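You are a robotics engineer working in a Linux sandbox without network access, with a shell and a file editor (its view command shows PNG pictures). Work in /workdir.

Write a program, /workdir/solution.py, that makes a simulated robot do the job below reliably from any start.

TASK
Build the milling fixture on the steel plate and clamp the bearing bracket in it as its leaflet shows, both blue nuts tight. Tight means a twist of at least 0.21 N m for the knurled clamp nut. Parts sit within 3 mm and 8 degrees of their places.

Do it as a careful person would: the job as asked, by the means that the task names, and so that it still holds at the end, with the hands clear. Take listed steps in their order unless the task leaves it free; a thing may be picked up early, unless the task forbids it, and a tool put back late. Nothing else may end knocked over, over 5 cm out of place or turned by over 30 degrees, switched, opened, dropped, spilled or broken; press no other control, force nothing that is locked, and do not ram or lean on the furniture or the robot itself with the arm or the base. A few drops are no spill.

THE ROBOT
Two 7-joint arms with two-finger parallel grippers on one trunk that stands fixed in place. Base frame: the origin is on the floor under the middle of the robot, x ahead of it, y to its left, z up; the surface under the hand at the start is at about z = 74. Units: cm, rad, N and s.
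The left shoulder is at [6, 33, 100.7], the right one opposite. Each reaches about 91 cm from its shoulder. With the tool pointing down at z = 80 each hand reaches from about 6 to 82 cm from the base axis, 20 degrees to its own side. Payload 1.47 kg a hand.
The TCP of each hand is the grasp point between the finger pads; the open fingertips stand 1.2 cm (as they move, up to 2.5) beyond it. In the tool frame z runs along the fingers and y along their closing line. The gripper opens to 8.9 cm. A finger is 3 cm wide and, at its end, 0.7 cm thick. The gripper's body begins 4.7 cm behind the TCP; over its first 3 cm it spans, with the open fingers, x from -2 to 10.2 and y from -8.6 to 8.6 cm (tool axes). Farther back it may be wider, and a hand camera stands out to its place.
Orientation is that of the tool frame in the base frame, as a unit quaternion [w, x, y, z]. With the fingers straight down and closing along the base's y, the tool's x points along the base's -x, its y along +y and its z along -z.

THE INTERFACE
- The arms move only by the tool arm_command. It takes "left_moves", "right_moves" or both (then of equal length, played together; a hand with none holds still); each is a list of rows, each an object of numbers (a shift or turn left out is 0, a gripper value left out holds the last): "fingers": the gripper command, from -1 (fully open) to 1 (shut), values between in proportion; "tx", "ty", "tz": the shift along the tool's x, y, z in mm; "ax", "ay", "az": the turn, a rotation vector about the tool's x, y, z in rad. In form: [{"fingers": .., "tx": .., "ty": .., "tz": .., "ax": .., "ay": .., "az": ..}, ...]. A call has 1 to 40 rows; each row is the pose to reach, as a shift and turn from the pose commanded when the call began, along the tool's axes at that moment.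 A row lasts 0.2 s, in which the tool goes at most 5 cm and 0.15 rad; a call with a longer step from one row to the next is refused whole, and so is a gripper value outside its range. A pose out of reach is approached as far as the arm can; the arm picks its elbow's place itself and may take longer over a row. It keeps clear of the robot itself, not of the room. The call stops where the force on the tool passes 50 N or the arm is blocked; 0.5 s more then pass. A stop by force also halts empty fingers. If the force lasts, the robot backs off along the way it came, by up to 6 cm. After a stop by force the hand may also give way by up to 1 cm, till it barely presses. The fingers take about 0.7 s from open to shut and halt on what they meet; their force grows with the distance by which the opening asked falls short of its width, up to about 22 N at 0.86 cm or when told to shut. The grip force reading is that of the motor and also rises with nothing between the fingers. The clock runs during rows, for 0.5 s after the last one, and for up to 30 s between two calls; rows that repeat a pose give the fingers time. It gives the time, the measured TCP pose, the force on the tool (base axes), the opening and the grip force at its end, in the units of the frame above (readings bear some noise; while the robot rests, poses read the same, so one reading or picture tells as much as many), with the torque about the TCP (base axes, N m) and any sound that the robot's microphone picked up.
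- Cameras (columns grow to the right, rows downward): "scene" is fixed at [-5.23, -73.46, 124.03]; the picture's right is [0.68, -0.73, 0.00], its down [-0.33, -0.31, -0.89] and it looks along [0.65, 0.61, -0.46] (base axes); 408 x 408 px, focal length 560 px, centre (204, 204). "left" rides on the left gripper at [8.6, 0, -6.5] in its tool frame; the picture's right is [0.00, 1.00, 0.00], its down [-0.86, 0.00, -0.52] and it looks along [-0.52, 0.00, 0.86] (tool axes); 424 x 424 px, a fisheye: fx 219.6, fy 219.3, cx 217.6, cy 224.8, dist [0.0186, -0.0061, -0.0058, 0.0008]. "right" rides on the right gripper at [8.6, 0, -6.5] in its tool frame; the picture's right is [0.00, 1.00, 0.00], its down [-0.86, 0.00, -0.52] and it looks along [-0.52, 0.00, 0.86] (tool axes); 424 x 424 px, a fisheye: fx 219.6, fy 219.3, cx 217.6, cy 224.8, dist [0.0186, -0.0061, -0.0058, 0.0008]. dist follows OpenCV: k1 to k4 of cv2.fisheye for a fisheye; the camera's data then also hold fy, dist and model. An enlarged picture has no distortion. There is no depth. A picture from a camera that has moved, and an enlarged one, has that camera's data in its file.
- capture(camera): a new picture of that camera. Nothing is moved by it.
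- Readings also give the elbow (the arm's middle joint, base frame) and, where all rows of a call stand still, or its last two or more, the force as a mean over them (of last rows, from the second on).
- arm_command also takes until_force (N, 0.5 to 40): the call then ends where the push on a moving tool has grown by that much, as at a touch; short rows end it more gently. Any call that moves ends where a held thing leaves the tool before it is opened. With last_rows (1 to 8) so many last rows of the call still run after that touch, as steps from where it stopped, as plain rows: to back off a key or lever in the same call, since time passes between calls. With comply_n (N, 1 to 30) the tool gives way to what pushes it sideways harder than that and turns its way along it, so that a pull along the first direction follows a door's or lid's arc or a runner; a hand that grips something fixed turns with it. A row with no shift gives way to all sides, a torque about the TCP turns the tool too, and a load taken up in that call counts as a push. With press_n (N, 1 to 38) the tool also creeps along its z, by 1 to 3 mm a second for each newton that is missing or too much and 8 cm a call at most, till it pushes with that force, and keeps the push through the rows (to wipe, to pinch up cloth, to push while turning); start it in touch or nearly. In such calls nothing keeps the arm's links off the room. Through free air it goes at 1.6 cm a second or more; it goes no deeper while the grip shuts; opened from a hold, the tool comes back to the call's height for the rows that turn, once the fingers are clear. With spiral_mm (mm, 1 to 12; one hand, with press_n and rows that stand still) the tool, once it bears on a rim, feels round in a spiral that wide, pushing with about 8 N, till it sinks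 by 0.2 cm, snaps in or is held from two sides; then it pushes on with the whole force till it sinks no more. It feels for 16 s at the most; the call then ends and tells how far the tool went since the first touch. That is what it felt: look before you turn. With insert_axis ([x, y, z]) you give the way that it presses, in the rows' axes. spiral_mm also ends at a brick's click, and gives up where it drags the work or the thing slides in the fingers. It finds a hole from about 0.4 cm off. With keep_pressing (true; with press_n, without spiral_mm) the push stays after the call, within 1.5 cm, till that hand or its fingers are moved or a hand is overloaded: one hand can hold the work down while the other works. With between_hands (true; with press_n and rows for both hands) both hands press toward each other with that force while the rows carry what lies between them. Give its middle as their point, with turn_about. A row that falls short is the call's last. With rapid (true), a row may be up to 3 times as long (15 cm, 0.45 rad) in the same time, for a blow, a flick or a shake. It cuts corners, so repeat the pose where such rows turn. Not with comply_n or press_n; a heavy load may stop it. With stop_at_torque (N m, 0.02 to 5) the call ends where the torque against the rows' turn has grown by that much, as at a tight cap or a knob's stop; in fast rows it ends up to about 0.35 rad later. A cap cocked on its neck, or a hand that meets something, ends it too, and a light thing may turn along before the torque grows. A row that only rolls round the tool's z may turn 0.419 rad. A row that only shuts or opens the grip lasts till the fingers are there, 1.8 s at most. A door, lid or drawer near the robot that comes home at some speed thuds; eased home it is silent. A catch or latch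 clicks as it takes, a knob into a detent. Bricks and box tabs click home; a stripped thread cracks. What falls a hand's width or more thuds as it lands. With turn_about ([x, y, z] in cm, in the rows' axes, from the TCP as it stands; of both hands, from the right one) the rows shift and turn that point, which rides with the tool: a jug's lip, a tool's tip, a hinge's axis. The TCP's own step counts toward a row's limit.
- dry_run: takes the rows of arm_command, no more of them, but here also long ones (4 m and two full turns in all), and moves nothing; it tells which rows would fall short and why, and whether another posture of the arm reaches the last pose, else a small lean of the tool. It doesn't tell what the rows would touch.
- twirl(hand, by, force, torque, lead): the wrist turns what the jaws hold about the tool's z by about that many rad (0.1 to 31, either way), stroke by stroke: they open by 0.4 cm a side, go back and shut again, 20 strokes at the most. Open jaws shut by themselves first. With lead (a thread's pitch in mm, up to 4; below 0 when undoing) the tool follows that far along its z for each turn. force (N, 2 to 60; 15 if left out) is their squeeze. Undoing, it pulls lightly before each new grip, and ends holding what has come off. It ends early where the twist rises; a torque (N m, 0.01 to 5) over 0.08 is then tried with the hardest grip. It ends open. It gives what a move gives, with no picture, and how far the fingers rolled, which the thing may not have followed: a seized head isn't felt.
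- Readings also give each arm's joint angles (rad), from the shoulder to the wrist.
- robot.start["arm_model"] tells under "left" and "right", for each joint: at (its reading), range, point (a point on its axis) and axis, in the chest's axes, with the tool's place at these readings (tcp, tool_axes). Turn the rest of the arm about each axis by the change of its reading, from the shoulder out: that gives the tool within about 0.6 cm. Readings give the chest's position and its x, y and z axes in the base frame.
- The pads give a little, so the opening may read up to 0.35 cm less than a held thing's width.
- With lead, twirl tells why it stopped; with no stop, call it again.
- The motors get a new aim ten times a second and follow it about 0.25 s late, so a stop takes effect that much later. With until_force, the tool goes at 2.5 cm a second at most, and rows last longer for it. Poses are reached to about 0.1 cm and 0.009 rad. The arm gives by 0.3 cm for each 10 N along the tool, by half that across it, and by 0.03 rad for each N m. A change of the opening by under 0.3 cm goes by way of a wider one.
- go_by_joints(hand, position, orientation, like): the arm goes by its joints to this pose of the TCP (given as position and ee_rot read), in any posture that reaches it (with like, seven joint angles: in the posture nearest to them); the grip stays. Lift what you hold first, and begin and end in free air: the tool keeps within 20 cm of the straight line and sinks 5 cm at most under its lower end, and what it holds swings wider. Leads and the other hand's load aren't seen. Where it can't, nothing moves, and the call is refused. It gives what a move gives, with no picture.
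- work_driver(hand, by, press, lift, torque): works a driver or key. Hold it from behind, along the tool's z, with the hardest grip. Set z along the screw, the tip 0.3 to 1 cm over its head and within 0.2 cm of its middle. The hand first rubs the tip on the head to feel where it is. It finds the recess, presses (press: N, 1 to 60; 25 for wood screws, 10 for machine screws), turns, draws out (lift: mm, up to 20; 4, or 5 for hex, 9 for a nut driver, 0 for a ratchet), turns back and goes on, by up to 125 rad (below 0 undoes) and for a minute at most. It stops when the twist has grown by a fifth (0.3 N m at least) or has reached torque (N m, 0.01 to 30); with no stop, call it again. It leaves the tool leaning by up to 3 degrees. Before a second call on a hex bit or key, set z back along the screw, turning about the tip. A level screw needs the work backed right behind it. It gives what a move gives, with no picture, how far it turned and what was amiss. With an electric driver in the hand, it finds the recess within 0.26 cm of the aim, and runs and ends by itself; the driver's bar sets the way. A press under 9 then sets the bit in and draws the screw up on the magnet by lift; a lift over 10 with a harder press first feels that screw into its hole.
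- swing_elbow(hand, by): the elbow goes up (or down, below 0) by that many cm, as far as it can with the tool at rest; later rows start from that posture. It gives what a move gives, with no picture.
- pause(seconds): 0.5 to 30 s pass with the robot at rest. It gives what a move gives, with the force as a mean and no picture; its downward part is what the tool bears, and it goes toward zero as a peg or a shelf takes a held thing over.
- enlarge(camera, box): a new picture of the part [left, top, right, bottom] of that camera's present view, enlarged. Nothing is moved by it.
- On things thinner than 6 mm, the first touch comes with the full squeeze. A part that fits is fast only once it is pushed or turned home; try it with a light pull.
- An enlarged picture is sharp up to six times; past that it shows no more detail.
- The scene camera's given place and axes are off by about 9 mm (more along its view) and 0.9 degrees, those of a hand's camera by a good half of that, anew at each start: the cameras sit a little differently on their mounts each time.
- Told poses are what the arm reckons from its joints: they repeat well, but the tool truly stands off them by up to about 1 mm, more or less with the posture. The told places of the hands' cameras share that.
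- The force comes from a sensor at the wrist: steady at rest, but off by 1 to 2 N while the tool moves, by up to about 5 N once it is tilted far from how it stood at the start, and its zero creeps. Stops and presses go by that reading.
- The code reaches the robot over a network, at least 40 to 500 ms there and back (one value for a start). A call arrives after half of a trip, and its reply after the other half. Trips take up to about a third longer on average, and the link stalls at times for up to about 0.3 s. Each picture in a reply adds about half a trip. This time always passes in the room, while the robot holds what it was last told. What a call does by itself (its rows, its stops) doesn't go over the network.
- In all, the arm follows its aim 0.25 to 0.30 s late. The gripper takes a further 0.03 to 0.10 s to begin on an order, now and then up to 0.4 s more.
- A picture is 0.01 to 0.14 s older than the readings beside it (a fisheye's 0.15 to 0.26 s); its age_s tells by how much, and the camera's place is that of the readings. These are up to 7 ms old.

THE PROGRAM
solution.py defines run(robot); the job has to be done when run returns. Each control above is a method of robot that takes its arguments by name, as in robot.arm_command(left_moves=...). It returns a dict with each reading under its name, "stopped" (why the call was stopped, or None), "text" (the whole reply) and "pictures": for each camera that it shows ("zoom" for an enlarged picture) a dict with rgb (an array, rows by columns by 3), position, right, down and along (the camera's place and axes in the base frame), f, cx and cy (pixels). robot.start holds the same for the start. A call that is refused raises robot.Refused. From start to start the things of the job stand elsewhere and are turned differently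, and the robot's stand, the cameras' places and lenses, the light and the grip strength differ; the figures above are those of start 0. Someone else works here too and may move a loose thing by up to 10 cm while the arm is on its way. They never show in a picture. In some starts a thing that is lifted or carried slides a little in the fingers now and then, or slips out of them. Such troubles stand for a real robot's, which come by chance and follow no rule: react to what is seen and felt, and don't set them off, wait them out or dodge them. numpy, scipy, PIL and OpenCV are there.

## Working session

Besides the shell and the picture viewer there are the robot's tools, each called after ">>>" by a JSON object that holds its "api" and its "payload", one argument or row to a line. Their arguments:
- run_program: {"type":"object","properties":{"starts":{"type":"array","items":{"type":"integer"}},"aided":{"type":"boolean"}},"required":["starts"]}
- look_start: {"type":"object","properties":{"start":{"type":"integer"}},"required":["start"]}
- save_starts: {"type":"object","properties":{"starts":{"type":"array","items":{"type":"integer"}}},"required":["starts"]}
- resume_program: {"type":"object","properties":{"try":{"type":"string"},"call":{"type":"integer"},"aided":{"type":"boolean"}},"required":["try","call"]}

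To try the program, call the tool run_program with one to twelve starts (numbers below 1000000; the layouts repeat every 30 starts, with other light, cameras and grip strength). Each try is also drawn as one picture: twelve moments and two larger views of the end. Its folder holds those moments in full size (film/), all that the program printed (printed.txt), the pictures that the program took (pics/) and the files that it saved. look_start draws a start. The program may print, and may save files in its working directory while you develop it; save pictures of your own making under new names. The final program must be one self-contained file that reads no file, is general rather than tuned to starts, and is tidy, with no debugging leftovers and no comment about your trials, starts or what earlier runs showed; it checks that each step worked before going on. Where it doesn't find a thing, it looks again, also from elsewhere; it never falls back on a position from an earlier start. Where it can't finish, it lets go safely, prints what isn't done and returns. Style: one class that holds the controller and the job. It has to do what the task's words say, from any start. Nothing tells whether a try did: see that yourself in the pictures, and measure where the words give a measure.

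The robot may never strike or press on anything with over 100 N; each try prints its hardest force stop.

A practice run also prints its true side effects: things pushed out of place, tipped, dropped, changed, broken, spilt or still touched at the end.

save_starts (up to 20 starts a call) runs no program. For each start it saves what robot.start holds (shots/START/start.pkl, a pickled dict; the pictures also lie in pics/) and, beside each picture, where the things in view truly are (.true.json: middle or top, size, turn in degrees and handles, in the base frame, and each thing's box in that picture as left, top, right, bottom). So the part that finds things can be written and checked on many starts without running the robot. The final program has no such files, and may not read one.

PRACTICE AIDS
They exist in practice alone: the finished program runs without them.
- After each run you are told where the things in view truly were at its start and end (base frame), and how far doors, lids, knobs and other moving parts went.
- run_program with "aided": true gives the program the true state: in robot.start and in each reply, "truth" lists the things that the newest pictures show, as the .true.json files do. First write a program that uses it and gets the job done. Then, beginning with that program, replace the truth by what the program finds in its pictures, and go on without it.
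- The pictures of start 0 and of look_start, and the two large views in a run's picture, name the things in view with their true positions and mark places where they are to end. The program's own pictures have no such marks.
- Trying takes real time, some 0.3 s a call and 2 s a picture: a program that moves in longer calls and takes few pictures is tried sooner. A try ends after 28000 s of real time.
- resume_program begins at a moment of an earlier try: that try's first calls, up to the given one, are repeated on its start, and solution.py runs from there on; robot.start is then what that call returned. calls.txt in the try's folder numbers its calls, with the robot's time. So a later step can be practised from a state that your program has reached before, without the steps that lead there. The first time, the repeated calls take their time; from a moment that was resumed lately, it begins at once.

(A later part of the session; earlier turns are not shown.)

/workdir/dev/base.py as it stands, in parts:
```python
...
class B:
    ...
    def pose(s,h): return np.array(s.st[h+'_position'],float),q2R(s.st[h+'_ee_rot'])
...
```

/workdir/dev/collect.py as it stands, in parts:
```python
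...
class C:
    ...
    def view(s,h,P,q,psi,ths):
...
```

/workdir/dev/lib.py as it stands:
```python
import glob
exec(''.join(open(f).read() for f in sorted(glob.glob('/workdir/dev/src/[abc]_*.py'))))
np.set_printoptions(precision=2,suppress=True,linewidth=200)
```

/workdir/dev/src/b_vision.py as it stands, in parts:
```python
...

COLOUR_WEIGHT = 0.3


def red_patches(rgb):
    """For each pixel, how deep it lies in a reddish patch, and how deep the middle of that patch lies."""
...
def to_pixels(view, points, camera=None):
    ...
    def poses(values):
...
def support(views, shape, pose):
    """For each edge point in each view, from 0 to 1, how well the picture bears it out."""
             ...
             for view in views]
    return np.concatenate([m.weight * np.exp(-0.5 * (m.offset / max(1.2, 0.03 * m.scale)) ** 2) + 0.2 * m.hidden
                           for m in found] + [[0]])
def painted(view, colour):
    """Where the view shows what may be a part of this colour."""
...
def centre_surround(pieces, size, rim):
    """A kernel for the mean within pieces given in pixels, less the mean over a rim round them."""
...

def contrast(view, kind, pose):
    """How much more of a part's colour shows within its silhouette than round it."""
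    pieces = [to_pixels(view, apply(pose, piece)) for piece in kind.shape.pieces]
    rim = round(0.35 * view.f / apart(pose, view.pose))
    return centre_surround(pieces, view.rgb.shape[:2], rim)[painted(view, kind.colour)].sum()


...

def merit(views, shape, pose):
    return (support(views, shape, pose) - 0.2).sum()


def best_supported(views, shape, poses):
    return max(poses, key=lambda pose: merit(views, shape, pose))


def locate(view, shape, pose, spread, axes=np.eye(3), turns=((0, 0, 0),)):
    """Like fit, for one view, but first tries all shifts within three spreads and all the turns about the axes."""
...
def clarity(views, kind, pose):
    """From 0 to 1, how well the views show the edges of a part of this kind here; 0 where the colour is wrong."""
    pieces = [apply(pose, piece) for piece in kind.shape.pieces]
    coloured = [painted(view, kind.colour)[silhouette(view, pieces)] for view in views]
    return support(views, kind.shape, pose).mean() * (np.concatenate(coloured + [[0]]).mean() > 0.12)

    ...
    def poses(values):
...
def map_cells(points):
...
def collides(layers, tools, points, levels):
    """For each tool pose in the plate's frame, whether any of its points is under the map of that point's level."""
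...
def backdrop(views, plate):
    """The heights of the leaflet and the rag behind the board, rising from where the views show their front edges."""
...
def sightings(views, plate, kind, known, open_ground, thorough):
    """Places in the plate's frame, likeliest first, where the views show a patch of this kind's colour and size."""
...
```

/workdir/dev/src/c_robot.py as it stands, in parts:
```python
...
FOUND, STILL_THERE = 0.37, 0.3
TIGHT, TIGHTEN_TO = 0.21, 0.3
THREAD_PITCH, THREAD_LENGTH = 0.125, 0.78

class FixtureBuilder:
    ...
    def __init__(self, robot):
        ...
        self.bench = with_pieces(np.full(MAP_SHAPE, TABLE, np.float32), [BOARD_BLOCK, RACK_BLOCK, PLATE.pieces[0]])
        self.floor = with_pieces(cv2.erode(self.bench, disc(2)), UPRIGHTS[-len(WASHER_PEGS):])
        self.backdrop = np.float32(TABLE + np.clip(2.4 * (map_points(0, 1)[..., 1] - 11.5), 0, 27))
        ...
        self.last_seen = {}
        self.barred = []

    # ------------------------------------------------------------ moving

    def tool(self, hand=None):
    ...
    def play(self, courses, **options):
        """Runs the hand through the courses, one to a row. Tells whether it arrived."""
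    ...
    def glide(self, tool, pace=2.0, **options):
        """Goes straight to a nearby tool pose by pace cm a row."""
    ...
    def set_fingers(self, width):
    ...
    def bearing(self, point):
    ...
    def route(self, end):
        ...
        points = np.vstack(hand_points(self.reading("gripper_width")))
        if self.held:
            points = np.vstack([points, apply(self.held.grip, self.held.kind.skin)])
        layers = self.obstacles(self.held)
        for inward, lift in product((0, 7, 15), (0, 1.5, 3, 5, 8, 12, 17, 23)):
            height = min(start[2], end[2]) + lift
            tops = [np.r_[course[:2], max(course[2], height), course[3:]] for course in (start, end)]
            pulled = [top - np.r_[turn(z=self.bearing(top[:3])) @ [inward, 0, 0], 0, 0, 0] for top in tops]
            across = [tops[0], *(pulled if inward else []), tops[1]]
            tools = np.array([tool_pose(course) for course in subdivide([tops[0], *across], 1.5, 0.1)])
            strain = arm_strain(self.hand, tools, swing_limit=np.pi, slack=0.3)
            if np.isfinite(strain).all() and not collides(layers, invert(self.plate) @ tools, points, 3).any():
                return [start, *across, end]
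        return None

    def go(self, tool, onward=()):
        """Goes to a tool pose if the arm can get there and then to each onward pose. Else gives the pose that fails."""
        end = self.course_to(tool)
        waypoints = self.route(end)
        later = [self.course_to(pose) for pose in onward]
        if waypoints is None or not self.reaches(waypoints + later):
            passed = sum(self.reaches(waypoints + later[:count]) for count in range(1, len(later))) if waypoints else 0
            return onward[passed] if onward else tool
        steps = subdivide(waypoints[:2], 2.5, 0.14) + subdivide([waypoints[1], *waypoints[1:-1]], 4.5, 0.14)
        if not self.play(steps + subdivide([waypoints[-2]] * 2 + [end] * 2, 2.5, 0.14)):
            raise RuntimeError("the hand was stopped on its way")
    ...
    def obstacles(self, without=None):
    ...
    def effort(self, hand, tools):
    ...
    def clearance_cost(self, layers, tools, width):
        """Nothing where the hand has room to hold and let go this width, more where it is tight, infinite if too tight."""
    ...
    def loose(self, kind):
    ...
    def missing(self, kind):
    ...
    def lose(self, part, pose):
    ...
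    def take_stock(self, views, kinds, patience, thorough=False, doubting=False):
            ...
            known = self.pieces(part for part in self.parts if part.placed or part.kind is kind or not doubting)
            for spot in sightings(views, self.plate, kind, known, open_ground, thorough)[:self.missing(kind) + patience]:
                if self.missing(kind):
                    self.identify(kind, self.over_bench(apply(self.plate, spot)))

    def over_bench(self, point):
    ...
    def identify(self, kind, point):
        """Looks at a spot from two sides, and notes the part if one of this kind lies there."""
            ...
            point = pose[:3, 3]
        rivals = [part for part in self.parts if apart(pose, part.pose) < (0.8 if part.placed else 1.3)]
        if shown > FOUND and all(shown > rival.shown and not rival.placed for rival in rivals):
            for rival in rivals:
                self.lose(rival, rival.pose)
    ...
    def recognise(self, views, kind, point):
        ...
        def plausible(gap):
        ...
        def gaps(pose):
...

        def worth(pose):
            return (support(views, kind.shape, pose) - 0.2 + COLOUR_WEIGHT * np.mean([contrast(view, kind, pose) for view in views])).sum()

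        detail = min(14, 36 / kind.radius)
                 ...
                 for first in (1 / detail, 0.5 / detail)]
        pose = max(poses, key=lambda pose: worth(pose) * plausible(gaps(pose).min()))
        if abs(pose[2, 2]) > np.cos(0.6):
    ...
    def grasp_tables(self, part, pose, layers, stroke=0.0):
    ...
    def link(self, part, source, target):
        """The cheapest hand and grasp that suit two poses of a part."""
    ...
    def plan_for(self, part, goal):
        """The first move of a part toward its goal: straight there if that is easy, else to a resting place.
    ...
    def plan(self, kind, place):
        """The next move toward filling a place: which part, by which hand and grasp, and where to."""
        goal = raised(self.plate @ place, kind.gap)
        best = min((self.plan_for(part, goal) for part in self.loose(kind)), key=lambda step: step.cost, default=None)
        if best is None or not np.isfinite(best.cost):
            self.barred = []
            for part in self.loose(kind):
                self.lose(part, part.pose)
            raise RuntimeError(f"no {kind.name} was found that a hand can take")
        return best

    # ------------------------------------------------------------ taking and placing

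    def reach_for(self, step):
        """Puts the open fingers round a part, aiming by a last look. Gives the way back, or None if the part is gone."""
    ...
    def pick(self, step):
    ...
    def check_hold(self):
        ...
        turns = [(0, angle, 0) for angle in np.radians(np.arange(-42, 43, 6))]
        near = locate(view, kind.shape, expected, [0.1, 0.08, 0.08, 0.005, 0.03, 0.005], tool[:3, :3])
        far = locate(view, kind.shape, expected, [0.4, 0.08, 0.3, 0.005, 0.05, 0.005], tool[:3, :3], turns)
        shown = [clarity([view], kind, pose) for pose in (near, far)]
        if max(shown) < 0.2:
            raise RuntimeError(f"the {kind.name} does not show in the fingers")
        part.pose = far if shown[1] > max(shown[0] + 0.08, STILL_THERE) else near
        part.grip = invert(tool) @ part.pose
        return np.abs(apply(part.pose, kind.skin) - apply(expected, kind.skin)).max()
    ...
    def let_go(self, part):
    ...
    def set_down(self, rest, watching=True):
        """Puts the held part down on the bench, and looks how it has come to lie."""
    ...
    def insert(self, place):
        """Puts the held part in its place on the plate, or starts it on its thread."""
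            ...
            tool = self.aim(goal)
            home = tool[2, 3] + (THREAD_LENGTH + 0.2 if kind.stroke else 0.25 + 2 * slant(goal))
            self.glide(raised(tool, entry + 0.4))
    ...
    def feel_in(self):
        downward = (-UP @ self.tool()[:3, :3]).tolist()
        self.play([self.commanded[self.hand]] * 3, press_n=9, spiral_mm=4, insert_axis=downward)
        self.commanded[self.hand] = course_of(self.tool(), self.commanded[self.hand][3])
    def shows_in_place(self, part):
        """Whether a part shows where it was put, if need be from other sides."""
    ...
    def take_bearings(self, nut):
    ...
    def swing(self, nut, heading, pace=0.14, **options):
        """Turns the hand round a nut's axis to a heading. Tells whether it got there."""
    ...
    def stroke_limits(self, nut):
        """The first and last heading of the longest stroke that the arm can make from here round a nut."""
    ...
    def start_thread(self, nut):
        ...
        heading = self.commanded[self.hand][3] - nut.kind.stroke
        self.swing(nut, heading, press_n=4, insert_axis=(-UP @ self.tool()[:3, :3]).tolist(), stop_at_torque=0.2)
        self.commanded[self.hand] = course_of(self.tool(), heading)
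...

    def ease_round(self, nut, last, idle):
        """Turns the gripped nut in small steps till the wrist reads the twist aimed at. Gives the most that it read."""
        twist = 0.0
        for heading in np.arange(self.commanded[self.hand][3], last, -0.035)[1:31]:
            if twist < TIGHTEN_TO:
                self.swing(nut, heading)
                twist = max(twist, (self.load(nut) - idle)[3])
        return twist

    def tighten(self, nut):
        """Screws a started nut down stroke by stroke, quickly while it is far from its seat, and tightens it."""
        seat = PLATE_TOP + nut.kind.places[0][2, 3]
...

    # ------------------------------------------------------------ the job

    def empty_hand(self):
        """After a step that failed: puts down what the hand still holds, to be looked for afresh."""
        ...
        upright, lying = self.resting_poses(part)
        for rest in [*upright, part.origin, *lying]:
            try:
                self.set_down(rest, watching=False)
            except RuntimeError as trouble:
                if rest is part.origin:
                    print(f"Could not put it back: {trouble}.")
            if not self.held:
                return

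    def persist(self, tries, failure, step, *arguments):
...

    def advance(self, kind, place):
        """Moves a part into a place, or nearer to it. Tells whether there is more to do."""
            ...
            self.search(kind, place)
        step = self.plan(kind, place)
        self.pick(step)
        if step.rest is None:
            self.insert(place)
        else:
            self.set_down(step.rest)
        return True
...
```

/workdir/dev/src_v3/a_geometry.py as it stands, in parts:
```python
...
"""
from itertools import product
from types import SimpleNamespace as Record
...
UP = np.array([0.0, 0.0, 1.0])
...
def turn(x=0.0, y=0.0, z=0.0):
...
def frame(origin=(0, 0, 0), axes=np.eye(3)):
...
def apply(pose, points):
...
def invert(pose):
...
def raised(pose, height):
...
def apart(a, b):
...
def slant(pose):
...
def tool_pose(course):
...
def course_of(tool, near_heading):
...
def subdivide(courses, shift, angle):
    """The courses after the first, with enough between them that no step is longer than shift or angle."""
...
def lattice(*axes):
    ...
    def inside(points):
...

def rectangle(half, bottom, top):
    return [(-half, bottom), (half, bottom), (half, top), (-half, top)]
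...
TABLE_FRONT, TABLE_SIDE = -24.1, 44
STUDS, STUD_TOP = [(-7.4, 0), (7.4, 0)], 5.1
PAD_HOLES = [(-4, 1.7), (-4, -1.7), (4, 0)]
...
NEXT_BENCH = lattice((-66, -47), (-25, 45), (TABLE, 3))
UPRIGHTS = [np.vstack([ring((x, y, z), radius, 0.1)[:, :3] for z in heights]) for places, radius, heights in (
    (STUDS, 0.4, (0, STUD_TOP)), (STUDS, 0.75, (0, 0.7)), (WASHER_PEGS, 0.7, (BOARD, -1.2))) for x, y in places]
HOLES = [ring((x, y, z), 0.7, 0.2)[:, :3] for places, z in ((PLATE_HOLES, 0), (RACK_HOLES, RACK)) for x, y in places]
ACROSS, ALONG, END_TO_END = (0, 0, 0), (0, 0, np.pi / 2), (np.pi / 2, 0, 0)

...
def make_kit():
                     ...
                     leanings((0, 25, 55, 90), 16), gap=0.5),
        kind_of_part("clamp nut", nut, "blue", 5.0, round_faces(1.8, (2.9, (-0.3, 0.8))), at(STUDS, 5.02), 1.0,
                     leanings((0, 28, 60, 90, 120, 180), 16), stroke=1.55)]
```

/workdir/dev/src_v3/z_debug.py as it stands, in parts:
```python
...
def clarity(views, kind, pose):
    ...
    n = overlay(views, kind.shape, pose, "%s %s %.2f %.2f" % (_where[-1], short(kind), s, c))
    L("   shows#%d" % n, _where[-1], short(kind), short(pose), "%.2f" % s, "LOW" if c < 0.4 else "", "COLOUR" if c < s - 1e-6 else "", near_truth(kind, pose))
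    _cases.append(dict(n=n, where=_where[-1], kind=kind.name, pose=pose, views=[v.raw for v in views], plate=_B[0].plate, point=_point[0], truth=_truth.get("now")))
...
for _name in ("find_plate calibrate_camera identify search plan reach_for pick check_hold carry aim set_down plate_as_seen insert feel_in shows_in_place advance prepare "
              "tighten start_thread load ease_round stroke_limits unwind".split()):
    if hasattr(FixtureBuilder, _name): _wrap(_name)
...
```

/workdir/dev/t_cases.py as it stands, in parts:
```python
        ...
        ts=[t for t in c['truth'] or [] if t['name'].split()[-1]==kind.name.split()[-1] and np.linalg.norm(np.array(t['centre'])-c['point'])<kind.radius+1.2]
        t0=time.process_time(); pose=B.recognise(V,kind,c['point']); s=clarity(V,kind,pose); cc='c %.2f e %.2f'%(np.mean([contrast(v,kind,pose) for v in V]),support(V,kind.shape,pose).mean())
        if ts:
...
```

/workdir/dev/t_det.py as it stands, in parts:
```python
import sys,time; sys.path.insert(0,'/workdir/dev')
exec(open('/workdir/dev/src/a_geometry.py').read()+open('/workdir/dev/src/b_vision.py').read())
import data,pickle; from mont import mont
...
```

```bash
cd /workdir && grep -E '!!|identify pad.*\[8' runs/012_start47/log.txt | cut -c1-170 | head -8; ls runs/012_start47/state_* | tr '\n' ' '; cat > /tmp/t3.py <<'E'
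import sys; sys.path.insert(0,'/workdir/dev')
from st import *
d='/workdir/runs/012_start47'
load(sorted(glob.glob(d+'/state_*.z'),key=lambda f:int(f.split('_')[-1][:-2]))[-1])
C=[c for c in pickle.load(open(d+'/cases.pkl','rb')) if c['kind']=='rest pad' and c['where']=='identify' and c['pose'][0,3]>78]
k=KIT[0]; print([ (p.pose[:3,3],p.placed) for p in B.parts if p.kind is k])
for c in C[:3]:
    part=Record(kind=k,pose=c['pose'],shown=.5,placed=False); B.parts.append(part)
    s=B.plan_for(part,B.plate@k.places[2]); print(c['n'],c['pose'][:3,3],c['pose'][:3,2],s.cost,s.hand,s.width,course_of(s.tool,0)); B.parts.pop()
E
python3 /tmp/t3.py; cat /tmp/b2.txt /tmp/b3.txt | wc -l
```

```text
[ 325 c222] !! pick pad[71.16 13.33 76.14] T0 left cost 0.8 w1.8 tool [71.15 13.29 78.83 -0.27 -0.   -0.  ] rest - RAISED the rest pad slipped out of the fingers
[ 326 c224] !! search pad RAISED the hand was stopped on its way
[ 340 c234] !! carry [60.36  1.12 76.9 ] T0 2.0 0.0 RAISED the rest pad slipped out of the fingers
[ 431 c312]    shows#32 identify pad [84.    9.28 74.9 ] T90 0.78   err [ 0.1  -0.02  0.  ] trueT90
[ 431 c312] identify pad [83.56  9.1  76.2 ] =>   cpu2.5
[ 431 c312] !! plan pad [4.  0.  0.1] T0 RAISED no rest pad was found that a hand can take
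[ 449 c324]    shows#33 identify pad [83.99  9.29 74.9 ] T90 0.78   err [ 0.09 -0.01  0.  ] trueT90
[ 449 c324] identify pad [83.36  8.89 76.2 ] =>   cpu2.6
runs/012_start47/state_195.z runs/012_start47/state_214.z runs/012_start47/state_272.z [(array([63.76,  1.11, 76.9 ]), True), (array([60.36,  1.12, 76.9 ]), True)]
32 [84.    9.28 74.9 ] [ 0.44 -0.9  -0.  ] inf right 1.8 [83.2  10.89 74.9  -1.36  1.57  0.25]
33 [83.99  9.29 74.9 ] [ 0.44 -0.9  -0.  ] inf right 1.8 [83.19 10.9  74.9   0.33  1.56 -1.44]
34 [83.98  9.27 74.9 ] [ 0.44 -0.9  -0.  ] inf right 1.8 [83.18 10.88 74.9   0.31  1.56 -1.42]
114
```

```bash
cd /workdir && python3 dev/tiles.py 12:47:32 12:47:33 && cp /tmp/m.png /tmp/m1.png && cat > /tmp/t3.py <<'E'
import sys; sys.path.insert(0,'/workdir/dev')
from st import *
d='/workdir/runs/012_start47'
load(sorted(glob.glob(d+'/state_*.z'),key=lambda f:int(f.split('_')[-1][:-2]))[-1])
c=[c for c in pickle.load(open(d+'/cases.pkl','rb')) if c['n']==32][0]
B.parts.append(Record(kind=KIT[0],pose=c['pose'],shown=.5,placed=False)); show_map('/tmp/m2.png')
print(apply(invert(B.plate),c['pose'][:3,3]), B.backdrop[map_cells(apply(invert(B.plate),c['pose'][:3,3]))])
a=cv2.imread('/tmp/m1.png'); b=cv2.imread('/tmp/m2.png'); p=[j for j in pics(d) if abs(j['along'][1])<0.45 and j['position'][2]>96][9:19]
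e=[cv2.resize(cv2.imread(j['file']),(320,320)) for j in p if j['position'][0]>68 and j['position'][1]>8][:2]
row=np.zeros((500,1440,3),np.uint8); row[:,:800]=b
for i,x in enumerate(e): row[:320,800+320*i:1120+320*i]=x
cv2.imwrite('/tmp/m.png',np.vstack([a,row]))
E
python3 /tmp/t3.py
```

```text
[-12.25  21.92  -1.9 ] -2.8007812
```

View /tmp/m.png

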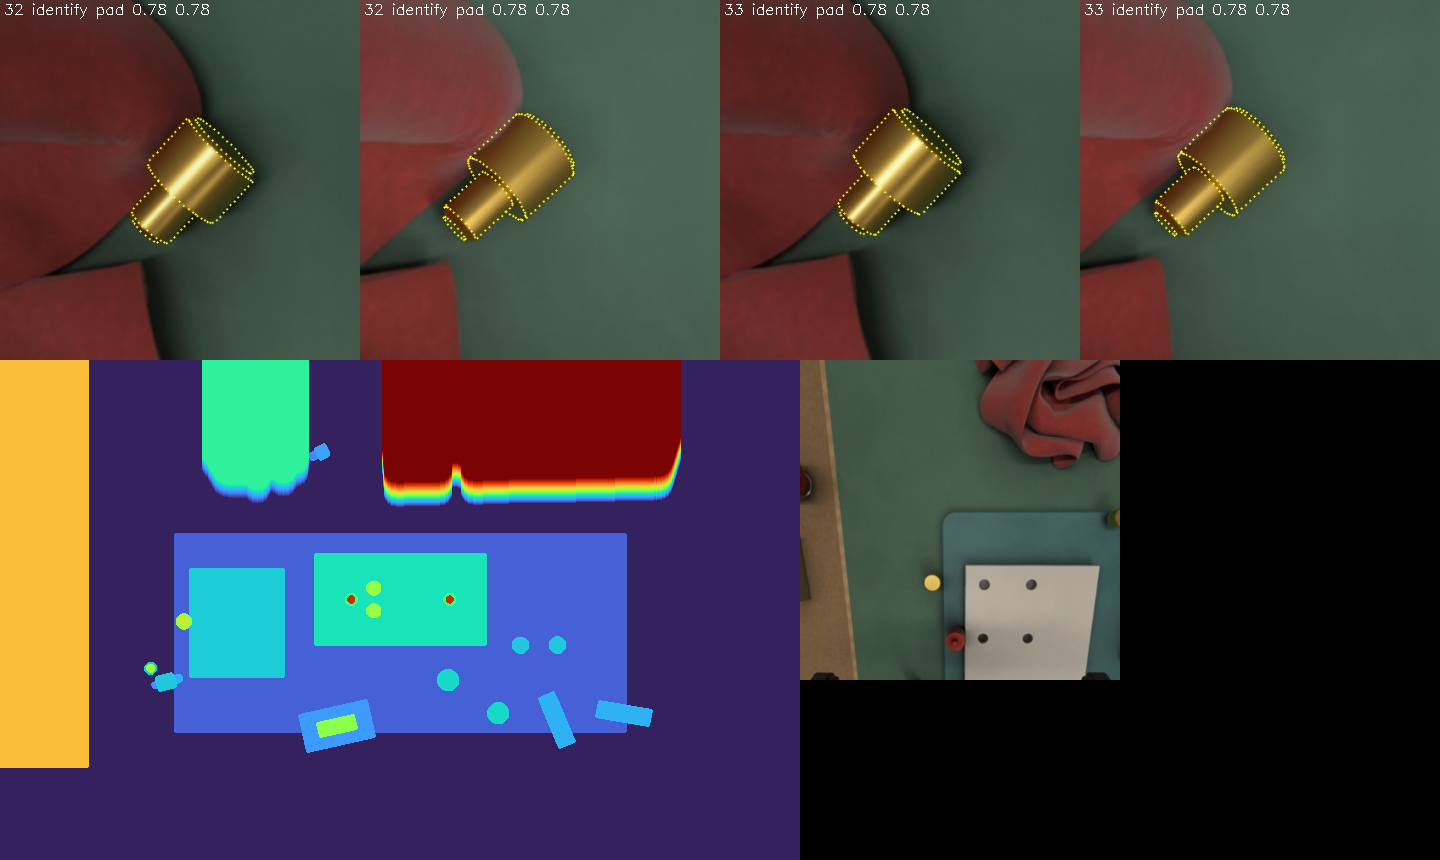

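```bash
cd /workdir && python3 - <<'E'
p='dev/src/b_vision.py'; s=open(p).read()
def rep(a,b):
    global s
    assert s.count(a)==1,(s.count(a),a); s=s.replace(a,b)
rep('''COLOUR_WEIGHT = 0.3


def red_patches''','''CHANCE, COLOUR_WEIGHT = 0.2, 0.3


def red_patches''')
rep("+ 0.2 * m.hidden","+ CHANCE * m.hidden")
rep('''def merit(views, shape, pose):
    return (support(views, shape, pose) - 0.2).sum()


def best_supported(views, shape, poses):
    return max(poses, key=lambda pose: merit(views, shape, pose))
''','''def best_supported(views, shape, poses):
    return max(poses, key=lambda pose: (support(views, shape, pose) - CHANCE).sum())
''')
rep('''def contrast(view, kind, pose):
    """How much more of a part's colour shows within its silhouette than round it."""
    pieces = [to_pixels(view, apply(pose, piece)) for piece in kind.shape.pieces]
    rim = round(0.35 * view.f / apart(pose, view.pose))
    return centre_surround(pieces, view.rgb.shape[:2], rim)[painted(view, kind.colour)].sum()
''','''def contrast(views, kind, pose):
    """How much more of a part's colour shows within its silhouette than round it."""
    kernels = [centre_surround([to_pixels(view, apply(pose, piece)) for piece in kind.shape.pieces], view.rgb.shape[:2],
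                               round(0.35 * view.f / apart(pose, view.pose))) for view in views]
    return np.mean([kernel[painted(view, kind.colour)].sum() for view, kernel in zip(views, kernels)])
''')
rep('''    """From 0 to 1, how well the views show the edges of a part of this kind here; 0 where the colour is wrong."""''',
    '''    """From 0 to about 1, how well edges and colour show a part of this kind here; 0 where the colour is wrong."""''')
rep('''    return support(views, kind.shape, pose).mean() * (np.concatenate(coloured + [[0]]).mean() > 0.12)''',
    '''    if np.concatenate(coloured + [[0]]).mean() < 0.12:
        return 0.0
    return support(views, kind.shape, pose).mean() + COLOUR_WEIGHT * np.clip(contrast(views, kind, pose) - 0.25, 0, 0.4)''')
open(p,'w').write(s)

p='dev/src/a_geometry.py'; s=open(p).read()
rep('''UPRIGHTS = [np.vstack([ring((x, y, z), radius, 0.1)[:, :3] for z in heights]) for places, radius, heights in (
    (STUDS, 0.4, (0, STUD_TOP)), (STUDS, 0.75, (0, 0.7)), (WASHER_PEGS, 0.7, (BOARD, -1.2))) for x, y in places]
HOLES = [ring((x, y, z), 0.7, 0.2)[:, :3] for places, z in ((PLATE_HOLES, 0), (RACK_HOLES, RACK)) for x, y in places]
''','''PEGS = columns(WASHER_PEGS, 0.7, BOARD, -1.2)
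UPRIGHTS = PEGS + columns(STUDS, 0.4, 0, STUD_TOP) + columns(STUDS, 0.75, 0, 0.7)
HOLES = columns(PLATE_HOLES, 0.7, 0) + columns(RACK_HOLES, 0.7, RACK)
''')
rep('''def rectangle(half, bottom, top):''','''def columns(places, radius, *heights):
    return [np.vstack([ring((x, y, z), radius, 0.1)[:, :3] for z in heights]) for x, y in places]


def rectangle(half, bottom, top):''')
open(p,'w').write(s)

p='dev/src/c_robot.py'; s=open(p).read()
rep("UPRIGHTS[-len(WASHER_PEGS):]","PEGS")
rep("TIGHT, TIGHTEN_TO = 0.21, 0.3","TIGHT, TIGHTEN_TO = 0.21, 0.32")
rep('''        self.barred = []

    # ---''','''        self.barred = []
        self.awkward = []

    # ---''')
# route
rep('''        layers = self.obstacles(self.held)
        for inward, lift in product((0, 7, 15), (0, 1.5, 3, 5, 8, 12, 17, 23)):
            height = min(start[2], end[2]) + lift
            tops = [np.r_[course[:2], max(course[2], height), course[3:]] for course in (start, end)]
            pulled = [top - np.r_[turn(z=self.bearing(top[:3])) @ [inward, 0, 0], 0, 0, 0] for top in tops]
            across = [tops[0], *(pulled if inward else []), tops[1]]
            tools = np.array([tool_pose(course) for course in subdivide([tops[0], *across], 1.5, 0.1)])
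            strain = arm_strain(self.hand, tools, swing_limit=np.pi, slack=0.3)
            if np.isfinite(strain).all() and not collides(layers, invert(self.plate) @ tools, points, 3).any():
                return [start, *across, end]
        return None
''','''        layers = self.obstacles(self.held)

        def blocked(tools):
            return collides(layers, invert(self.plate) @ tools, points, 3)

        def moved(course, height, inward=0):
            return np.r_[course[:2] - turn(z=self.bearing(course[:3]))[:2, 0] * inward, max(course[2], height), course[3:]]

        rises = spaced(0, 25, 0.25)
        tops = [moved(course, course[2] + rises[blocked(np.array([raised(tool_pose(course), rise) for rise in rises])).argmin()])
                for course in (start, end)]
        for inward, lift in product((0, 4, 9, 15), (0, 1, 2, 3.5, 5, 8, 12, 17, 23)):
            across = [tops[0], *(moved(top, min(tops[0][2], tops[1][2]) + lift, inward) for top in tops), tops[1]]
            tools = np.array([tool_pose(course) for course in subdivide(across, 1.5, 0.1)])
            if np.isfinite(arm_strain(self.hand, tools, swing_limit=np.pi, slack=0.6)).all() and not blocked(tools).any():
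                return [start, *across, end]
        return None
''')
rep('''        steps = subdivide(waypoints[:2], 2.5, 0.14) + subdivide([waypoints[1], *waypoints[1:-1]], 4.5, 0.14)
        if not self.play(steps + subdivide([waypoints[-2]] * 2 + [end] * 2, 2.5, 0.14)):''','''        steps = subdivide(waypoints[:2], 2.5, 0.14) + subdivide(waypoints[1:-1], 4.5, 0.14)
        if not self.play(steps + subdivide([waypoints[-2], end, end], 2.5, 0.14)):''')
# take_stock
rep('''            for spot in sightings(views, self.plate, kind, known, open_ground, thorough)[:self.missing(kind) + patience]:
                if self.missing(kind):
                    self.identify(kind, self.over_bench(apply(self.plate, spot)))
''','''            spots = sightings(views, self.plate, kind, known, open_ground, thorough)[:self.missing(kind) + patience]
            for point in sorted((apply(self.plate, spot) for spot in spots), key=self.was_awkward):
                if self.missing(kind):
                    self.identify(kind, self.over_bench(point))

    def was_awkward(self, point):
        return any(np.linalg.norm((point - other)[:2]) < 2.5 for other in self.awkward)
''')
rep('''        rivals = [part for part in self.parts if apart(pose, part.pose) < (0.8 if part.placed else 1.3)]
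''','''        rivals = [part for part in self.parts if apart(pose, part.pose) < (0.8 if part.placed else 1.3)
                  or part.kind.shape.inside(apply(invert(part.pose) @ pose, 0.5 * kind.skin)).mean() > 0.25]
''')
rep('''        def worth(pose):
            return (support(views, kind.shape, pose) - 0.2 + COLOUR_WEIGHT * np.mean([contrast(view, kind, pose) for view in views])).sum()
''','''        def merit(pose):
            evidence = support(views, kind.shape, pose) - CHANCE + COLOUR_WEIGHT * contrast(views, kind, pose)
            return evidence.sum() * plausible(gaps(pose).min())
''')
rep("key=lambda pose: worth(pose) * plausible(gaps(pose).min()))","key=merit)")
# plan failure
rep('''        """The next move toward filling a place: which part, by which hand and grasp, and where to."""
        goal = raised(self.plate @ place, kind.gap)
        best = min((self.plan_for(part, goal) for part in self.loose(kind)), key=lambda step: step.cost, default=None)
        if best is None or not np.isfinite(best.cost):
            self.barred = []
            for part in self.loose(kind):
                self.lose(part, part.pose)
            raise RuntimeError(f"no {kind.name} was found that a hand can take")
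        return best

    # ------------------------------------------------------------ taking and placing
''','''        """The next move toward filling a place, if there is one: which part, by which hand and grasp, and where to."""
        steps = [self.plan_for(part, raised(self.plate @ place, kind.gap)) for part in self.loose(kind)]
        return min((step for step in steps if np.isfinite(step.cost)), key=lambda step: step.cost, default=None)

    # ------------------------------------------------------------ taking and placing

    def drag(self, part):
        """Draws a part toward open ground with the shut fingertips pressed on its top, if a hand can get there."""
        skin, layers = apply(part.pose, part.kind.skin), self.obstacles(part)
        top = skin[skin[:, 2] > skin[:, 2].max() - 0.15].mean(0)
        shares = spaced(0, 1, 0.25)

        def hindrance(way):
            swept = apply(invert(self.plate), skin + shares[:, None, None] * way + 0.4 * UP)
            rubbing = (swept[..., 2] < layers[(0, *map_cells(swept))]).mean()
            return 100 * rubbing + np.linalg.norm(swept[-1].mean(0) - (0, -12, BOARD))

        way = min(ring((0, 0, 0), 4, 1.5)[:, :3], key=hindrance)
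        tools = np.array([tool_pose([*top, heading, pitch, 0]) @ frame((1.3, 0, -fingertip(0)))
                          for heading, pitch in lattice(spaced(-2, 2, 0.2), spaced(0.2, 1, 0.1))])
        paths = [frame(share * way) @ tools for share in shares]
        room = sum(self.clearance_cost(layers, path, 0) for path in paths)
        costs = [(cost, hand, tool) for hand in SHOULDERS
                 for cost, tool in zip(room + sum(self.effort(hand, path) for path in paths), tools) if np.isfinite(cost)]
        for _, hand, tool in sorted(costs, key=lambda choice: choice[0])[:12]:
            if self.travel(raised(tool, 3), hand, [tool, frame(way) @ tool]):
                self.set_fingers(0)
                if not self.glide(raised(tool, -0.6), 0.15, until_force=3):
                    self.glide(frame(way) @ self.tool(), 0.2, press_n=4, insert_axis=self.downward())
                self.glide(raised(self.tool(), 3), 0.8)
                self.set_fingers(FULL_OPENING / 2)
                return

    def downward(self):
        return (-UP @ self.tool()[:3, :3]).tolist()
''')
rep('''        downward = (-UP @ self.tool()[:3, :3]).tolist()
        self.play([self.commanded[self.hand]] * 3, press_n=9, spiral_mm=4, insert_axis=downward)''','''        self.play([self.commanded[self.hand]] * 3, press_n=9, spiral_mm=4, insert_axis=self.downward())''')
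rep("insert_axis=(-UP @ self.tool()[:3, :3]).tolist(), stop_at_torque=0.2)","insert_axis=self.downward(), stop_at_torque=0.2)")
rep('''        step = self.plan(kind, place)
        self.pick(step)
''','''        step = self.plan(kind, place)
        if step is None:
            self.try_otherwise(kind)
            raise RuntimeError(f"no {kind.name} was found that a hand can take")
        self.pick(step)
''')
rep('''    def advance(self, kind, place):''','''    def try_otherwise(self, kind):
        """With no way to take a part: first has the whole bench searched afresh, and the next time drags the part."""
        self.barred = []
        for part in self.loose(kind):
            self.lose(part, part.pose)
            if self.was_awkward(part.pose[:3, 3]):
                self.drag(part)
            else:
                self.awkward.append(self.last_seen.pop(kind.name))

    def advance(self, kind, place):''')
# check_hold
rep('''        near = locate(view, kind.shape, expected, [0.1, 0.08, 0.08, 0.005, 0.03, 0.005], tool[:3, :3])
        far = locate(view, kind.shape, expected, [0.4, 0.08, 0.3, 0.005, 0.05, 0.005], tool[:3, :3], turns)
        shown = [clarity([view], kind, pose) for pose in (near, far)]
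        if max(shown) < 0.2:
            raise RuntimeError(f"the {kind.name} does not show in the fingers")
        part.pose = far if shown[1] > max(shown[0] + 0.08, STILL_THERE) else near
''','''        poses = [locate(view, kind.shape, raised(expected, -slide), [0.1, 0.08, 0.08, 0.005, 0.03, 0.005], tool[:3, :3])
                 for slide in (0, 0.4, 0.8)]
        poses.append(locate(view, kind.shape, expected, [0.4, 0.08, 0.3, 0.005, 0.05, 0.005], tool[:3, :3], turns))
        shown = np.array([clarity([view], kind, pose) for pose in poses])
        if shown.max() < 0.2:
            raise RuntimeError(f"the {kind.name} does not show in the fingers")
        part.pose = poses[np.argmax(shown - [0, 0.06, 0.06, 0.12])]
''')
rep("else 0.25 + 2 * slant(goal))","else 0.25 + 0.6 * kind.gap + 2 * slant(goal))")
# empty hand
rep('''        for rest in [*upright, part.origin, *lying]:
            try:
                self.set_down(rest, watching=False)
            except RuntimeError as trouble:
                if rest is part.origin:
                    print(f"Could not put it back: {trouble}.")
            if not self.held:
                return
''','''        for drop, rest in product((0, 0.5, 1.2), [*upright, part.origin, *lying]):
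            if self.held:
                with suppress(RuntimeError):
                    self.set_down(raised(rest, drop), watching=False)
        if self.held:
            self.glide(raised(self.tool(), PLATE_TOP + TABLE - self.tool()[2, 3]), 0.3, until_force=3)
            part.pose = self.tool() @ part.grip
            self.let_go(part)
            self.lose(part, part.pose)
''')
rep('''                if self.held:
                    self.empty_hand()
''','''                if self.held:
                    with suppress(RuntimeError):
                        self.empty_hand()
''')
# twist
rep('''    def ease_round(self, nut, last, idle):
        """Turns the gripped nut in small steps till the wrist reads the twist aimed at. Gives the most that it read."""
        twist = 0.0
        for heading in np.arange(self.commanded[self.hand][3], last, -0.035)[1:31]:
            if twist < TIGHTEN_TO:
                self.swing(nut, heading)
                twist = max(twist, (self.load(nut) - idle)[3])
        return twist
''','''    def torque_here(self, nut):
        return self.commanded[self.hand][3], self.load(nut)[3]

    def final_stroke(self, nut, first, last):
        """Turns a nut that is near its seat in small steps, up to the twist aimed at. Gives the most that it bore.
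        The wrist's zero changes with the heading, so it is read with open fingers at both ends of the stroke."""
        def twists(readings, zeros):
            headings, torques = np.transpose(readings)
            return torques - np.interp(headings, *np.transpose(sorted(zeros)))

        zeros = [self.torque_here(nut)]
        self.swing(nut, min(first, zeros[0][0] + 1.2))
        zeros.append(self.torque_here(nut))
        self.set_fingers(0)
        readings = []
        for heading in np.arange(zeros[1][0], last, -0.035)[1:31]:
            self.swing(nut, heading)
            readings.append(self.torque_here(nut))
            if twists(readings, zeros)[-1] > TIGHTEN_TO:
                break
        self.set_fingers(nut.width + FINGER_PLAY)
        self.sink(nut, zeros[1][0])
        return twists(readings, [zeros[1], self.torque_here(nut)]).max()

    def running_stroke(self, nut, first, last):
        """Turns a free nut by a whole stroke, quickly while it is far from its seat. Tells whether it has come snug.
        The force that goes with the grip shows how far the hand is off the nut's axis."""
        brisk = 0.3 if np.abs(nut.lean).max() < 0.05 else 0.14
        self.swing(nut, first, brisk)
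        self.set_fingers(0)
        pace, torque = (brisk, 0.25) if nut.pose[2, 3] - NUT_SEAT > 0.28 else (0.14, 0.12)
        snug = not self.swing(nut, last, pace, stop_at_torque=torque)
        held = self.load(nut)
        self.set_fingers(nut.width + FINGER_PLAY)
        self.sink(nut, first)
        if not snug:
            nut.pose = frame((*np.clip(0.007 * (held - self.load(nut))[:2], -0.08, 0.08), 0)) @ nut.pose
        return snug

    def sink(self, nut, since):
        """Notes how far the nut has gone down its thread since the hand had that heading."""
        travel = THREAD_PITCH * (since - self.commanded[self.hand][3]) / (2 * np.pi)
        nut.pose = raised(nut.pose, -np.clip(nut.pose[2, 3] - NUT_SEAT, 0, max(travel, 0)))
''')
a=s.index('        """Screws a started nut down'); b=s.index('    # ------------------------------------------------------------ the job')
s=s[:a]+'''        """Screws a started nut down stroke by stroke, and tightens it."""
        rise = nut.pose[2, 3] - NUT_SEAT
        tables = self.grasp_tables(nut, raised(nut.pose, -rise), self.obstacles(nut), nut.kind.stroke)
        step = self.link(nut, tables, tables)
        step.tool = raised(step.tool, rise)
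        if not np.isfinite(step.cost) or self.reach_for(step) is None:
            raise RuntimeError("the fingers did not get round the nut")
        self.take_bearings(nut)
        snug, nut.twist, good_strokes = nut.twist > 0.1, 0.0, 0
        try:
            for _ in range(60):
                if snug:
                    nut.twist = self.final_stroke(nut, *self.stroke_limits(nut))
                    snug, good_strokes = nut.twist > 0.1, good_strokes + (nut.twist > TIGHT + 0.04)
                else:
                    snug = self.running_stroke(nut, *self.stroke_limits(nut))
                if nut.twist > TIGHTEN_TO - 0.02 or good_strokes >= 3 and nut.twist > TIGHT + 0.04:
                    break
        finally:
            self.let_go(nut)
        if nut.twist < TIGHT + 0.04:
            raise RuntimeError("the nut did not come tight")
        nut.pose = raised(nut.pose, NUT_SEAT - nut.pose[2, 3])
        if not self.shows_in_place(nut):
            raise RuntimeError("the nut does not show on its seat")

'''+s[b:]
rep("THREAD_PITCH, THREAD_LENGTH = 0.125, 0.78","THREAD_PITCH, THREAD_LENGTH, NUT_SEAT = 0.125, 0.78, PLATE_TOP + NUT_HEIGHT")
open(p,'w').write(s)
p='dev/src/a_geometry.py'; s=open(p).read()
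rep("STUDS, STUD_TOP = [(-7.4, 0), (7.4, 0)], 5.1","STUDS, STUD_TOP, NUT_HEIGHT = [(-7.4, 0), (7.4, 0)], 5.1, 5.02")
rep("at(STUDS, 5.02)","at(STUDS, NUT_HEIGHT)")
rep("from itertools import product","from contextlib import suppress\nfrom itertools import product")
open(p,'w').write(s)
p='dev/src/z_debug.py'; s=open(p).read()
rep("ease_round stroke_limits","final_stroke drag stroke_limits")
rep('''"LOW" if c < 0.4 else "", "COLOUR" if c < s - 1e-6 else ""''','''"/%.2f" % c, "LOW" if c < 0.42 else ""''')
open(p,'w').write(s)
E
grep -n "columns" dev/src/*.py | head -20; sed -i 's/np.mean(\[contrast(v,kind,pose) for v in V\])/contrast(V,kind,pose)/' dev/t_cases.py; cat /tmp/b2.txt /tmp/b3.txt | wc -l; pgrep -f t_cases | wc -l
```

```text
dev/src/a_geometry.py:152:def columns(places, radius, *heights):
dev/src/a_geometry.py:246:PEGS = columns(WASHER_PEGS, 0.7, BOARD, -1.2)
dev/src/a_geometry.py:247:UPRIGHTS = PEGS + columns(STUDS, 0.4, 0, STUD_TOP) + columns(STUDS, 0.75, 0, 0.7)
dev/src/a_geometry.py:248:HOLES = columns(PLATE_HOLES, 0.7, 0) + columns(RACK_HOLES, 0.7, RACK)
dev/src/b_vision.py:199:        for view, shrink, fields, columns, rows in tables:
dev/src/b_vision.py:212:            score += agreement[rows, columns] / np.sqrt(size)
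dev/src/b_vision.py:284:    rows, columns = np.mgrid[:MAP_SHAPE[0]:stride, :MAP_SHAPE[1]:stride]
dev/src/b_vision.py:285:    return np.dstack([MAP_CORNER[0] + CELL * columns, MAP_CORNER[1] + CELL * rows, np.full(rows.shape, height)])
140
2
```

```bash
cd /workdir; ls; ls dev dev/src; wc -l dev/src/*.py; cat dev/build.sh; ps aux | grep python | head; ls -la /tmp/b2.txt /tmp/b3.txt
```

```text
dev
pics
runs
shots
solution.py
start0
dev:
base.py
build.sh
cal.pkl
collect.py
data.py
leaf.png
lib.py
m.png
m2.png
m30.png
m48.png
m_bracket.png
m_nut.png
m_pad.png
m_pin.png
m_post.png
m_strap.png
m_washer.png
mont.py
mosaic.py
res_nut.pkl
res_pad.pkl
res_pin.pkl
res_post.pkl
src
src_v1
src_v2
src_v3
st.py
sum_cases.py
t_c3.py
t_cal.py
t_cal2.py
t_cases.py
t_col.py
t_det.py
t_dim.py
t_fail.py
t_id.py
t_mos.py
t_ov.py
t_par.py
t_plan.py
t_plan2.py
t_rack.py
t_rec.py
t_recal.py
t_shape.py
t_states.py
t_tiles.py
t_z.py
tiles.py
truth.py
v0.py

dev/src:
a_geometry.py
b_vision.py
c_robot.py
x_prep.py
z_debug.py
  333 dev/src/a_geometry.py
  380 dev/src/b_vision.py
  831 dev/src/c_robot.py
    8 dev/src/x_prep.py
  111 dev/src/z_debug.py
 1663 total
#!/bin/bash
# build.sh clean | build.sh debug [tail.py|-] [state.z]
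cd /workdir/dev/src
if [ "$1" = clean ]; then cat a_*.py b_*.py c_*.py > /workdir/solution.py; else
  cat a_*.py b_*.py c_*.py z_debug.py > /workdir/solution.py
  if [ -n "$2" ] && [ "$2" != - ]; then cat $2 >> /workdir/solution.py; fi
  if [ -n "$3" ]; then echo "_STATE = '$(base64 -w0 /workdir/$3)'" >> /workdir/solution.py; fi
fi
python3 -c "import ast;ast.parse(open('/workdir/solution.py').read())" && wc -l /workdir/solution.py
agent     5789  0.0  0.0   4320  2648 ?        S    02:15   0:00 grep python
-rw-r--r-- 1 agent agent 5817 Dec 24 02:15 /tmp/b2.txt
-rw-r--r-- 1 agent agent 5596 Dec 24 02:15 /tmp/b3.txt
```

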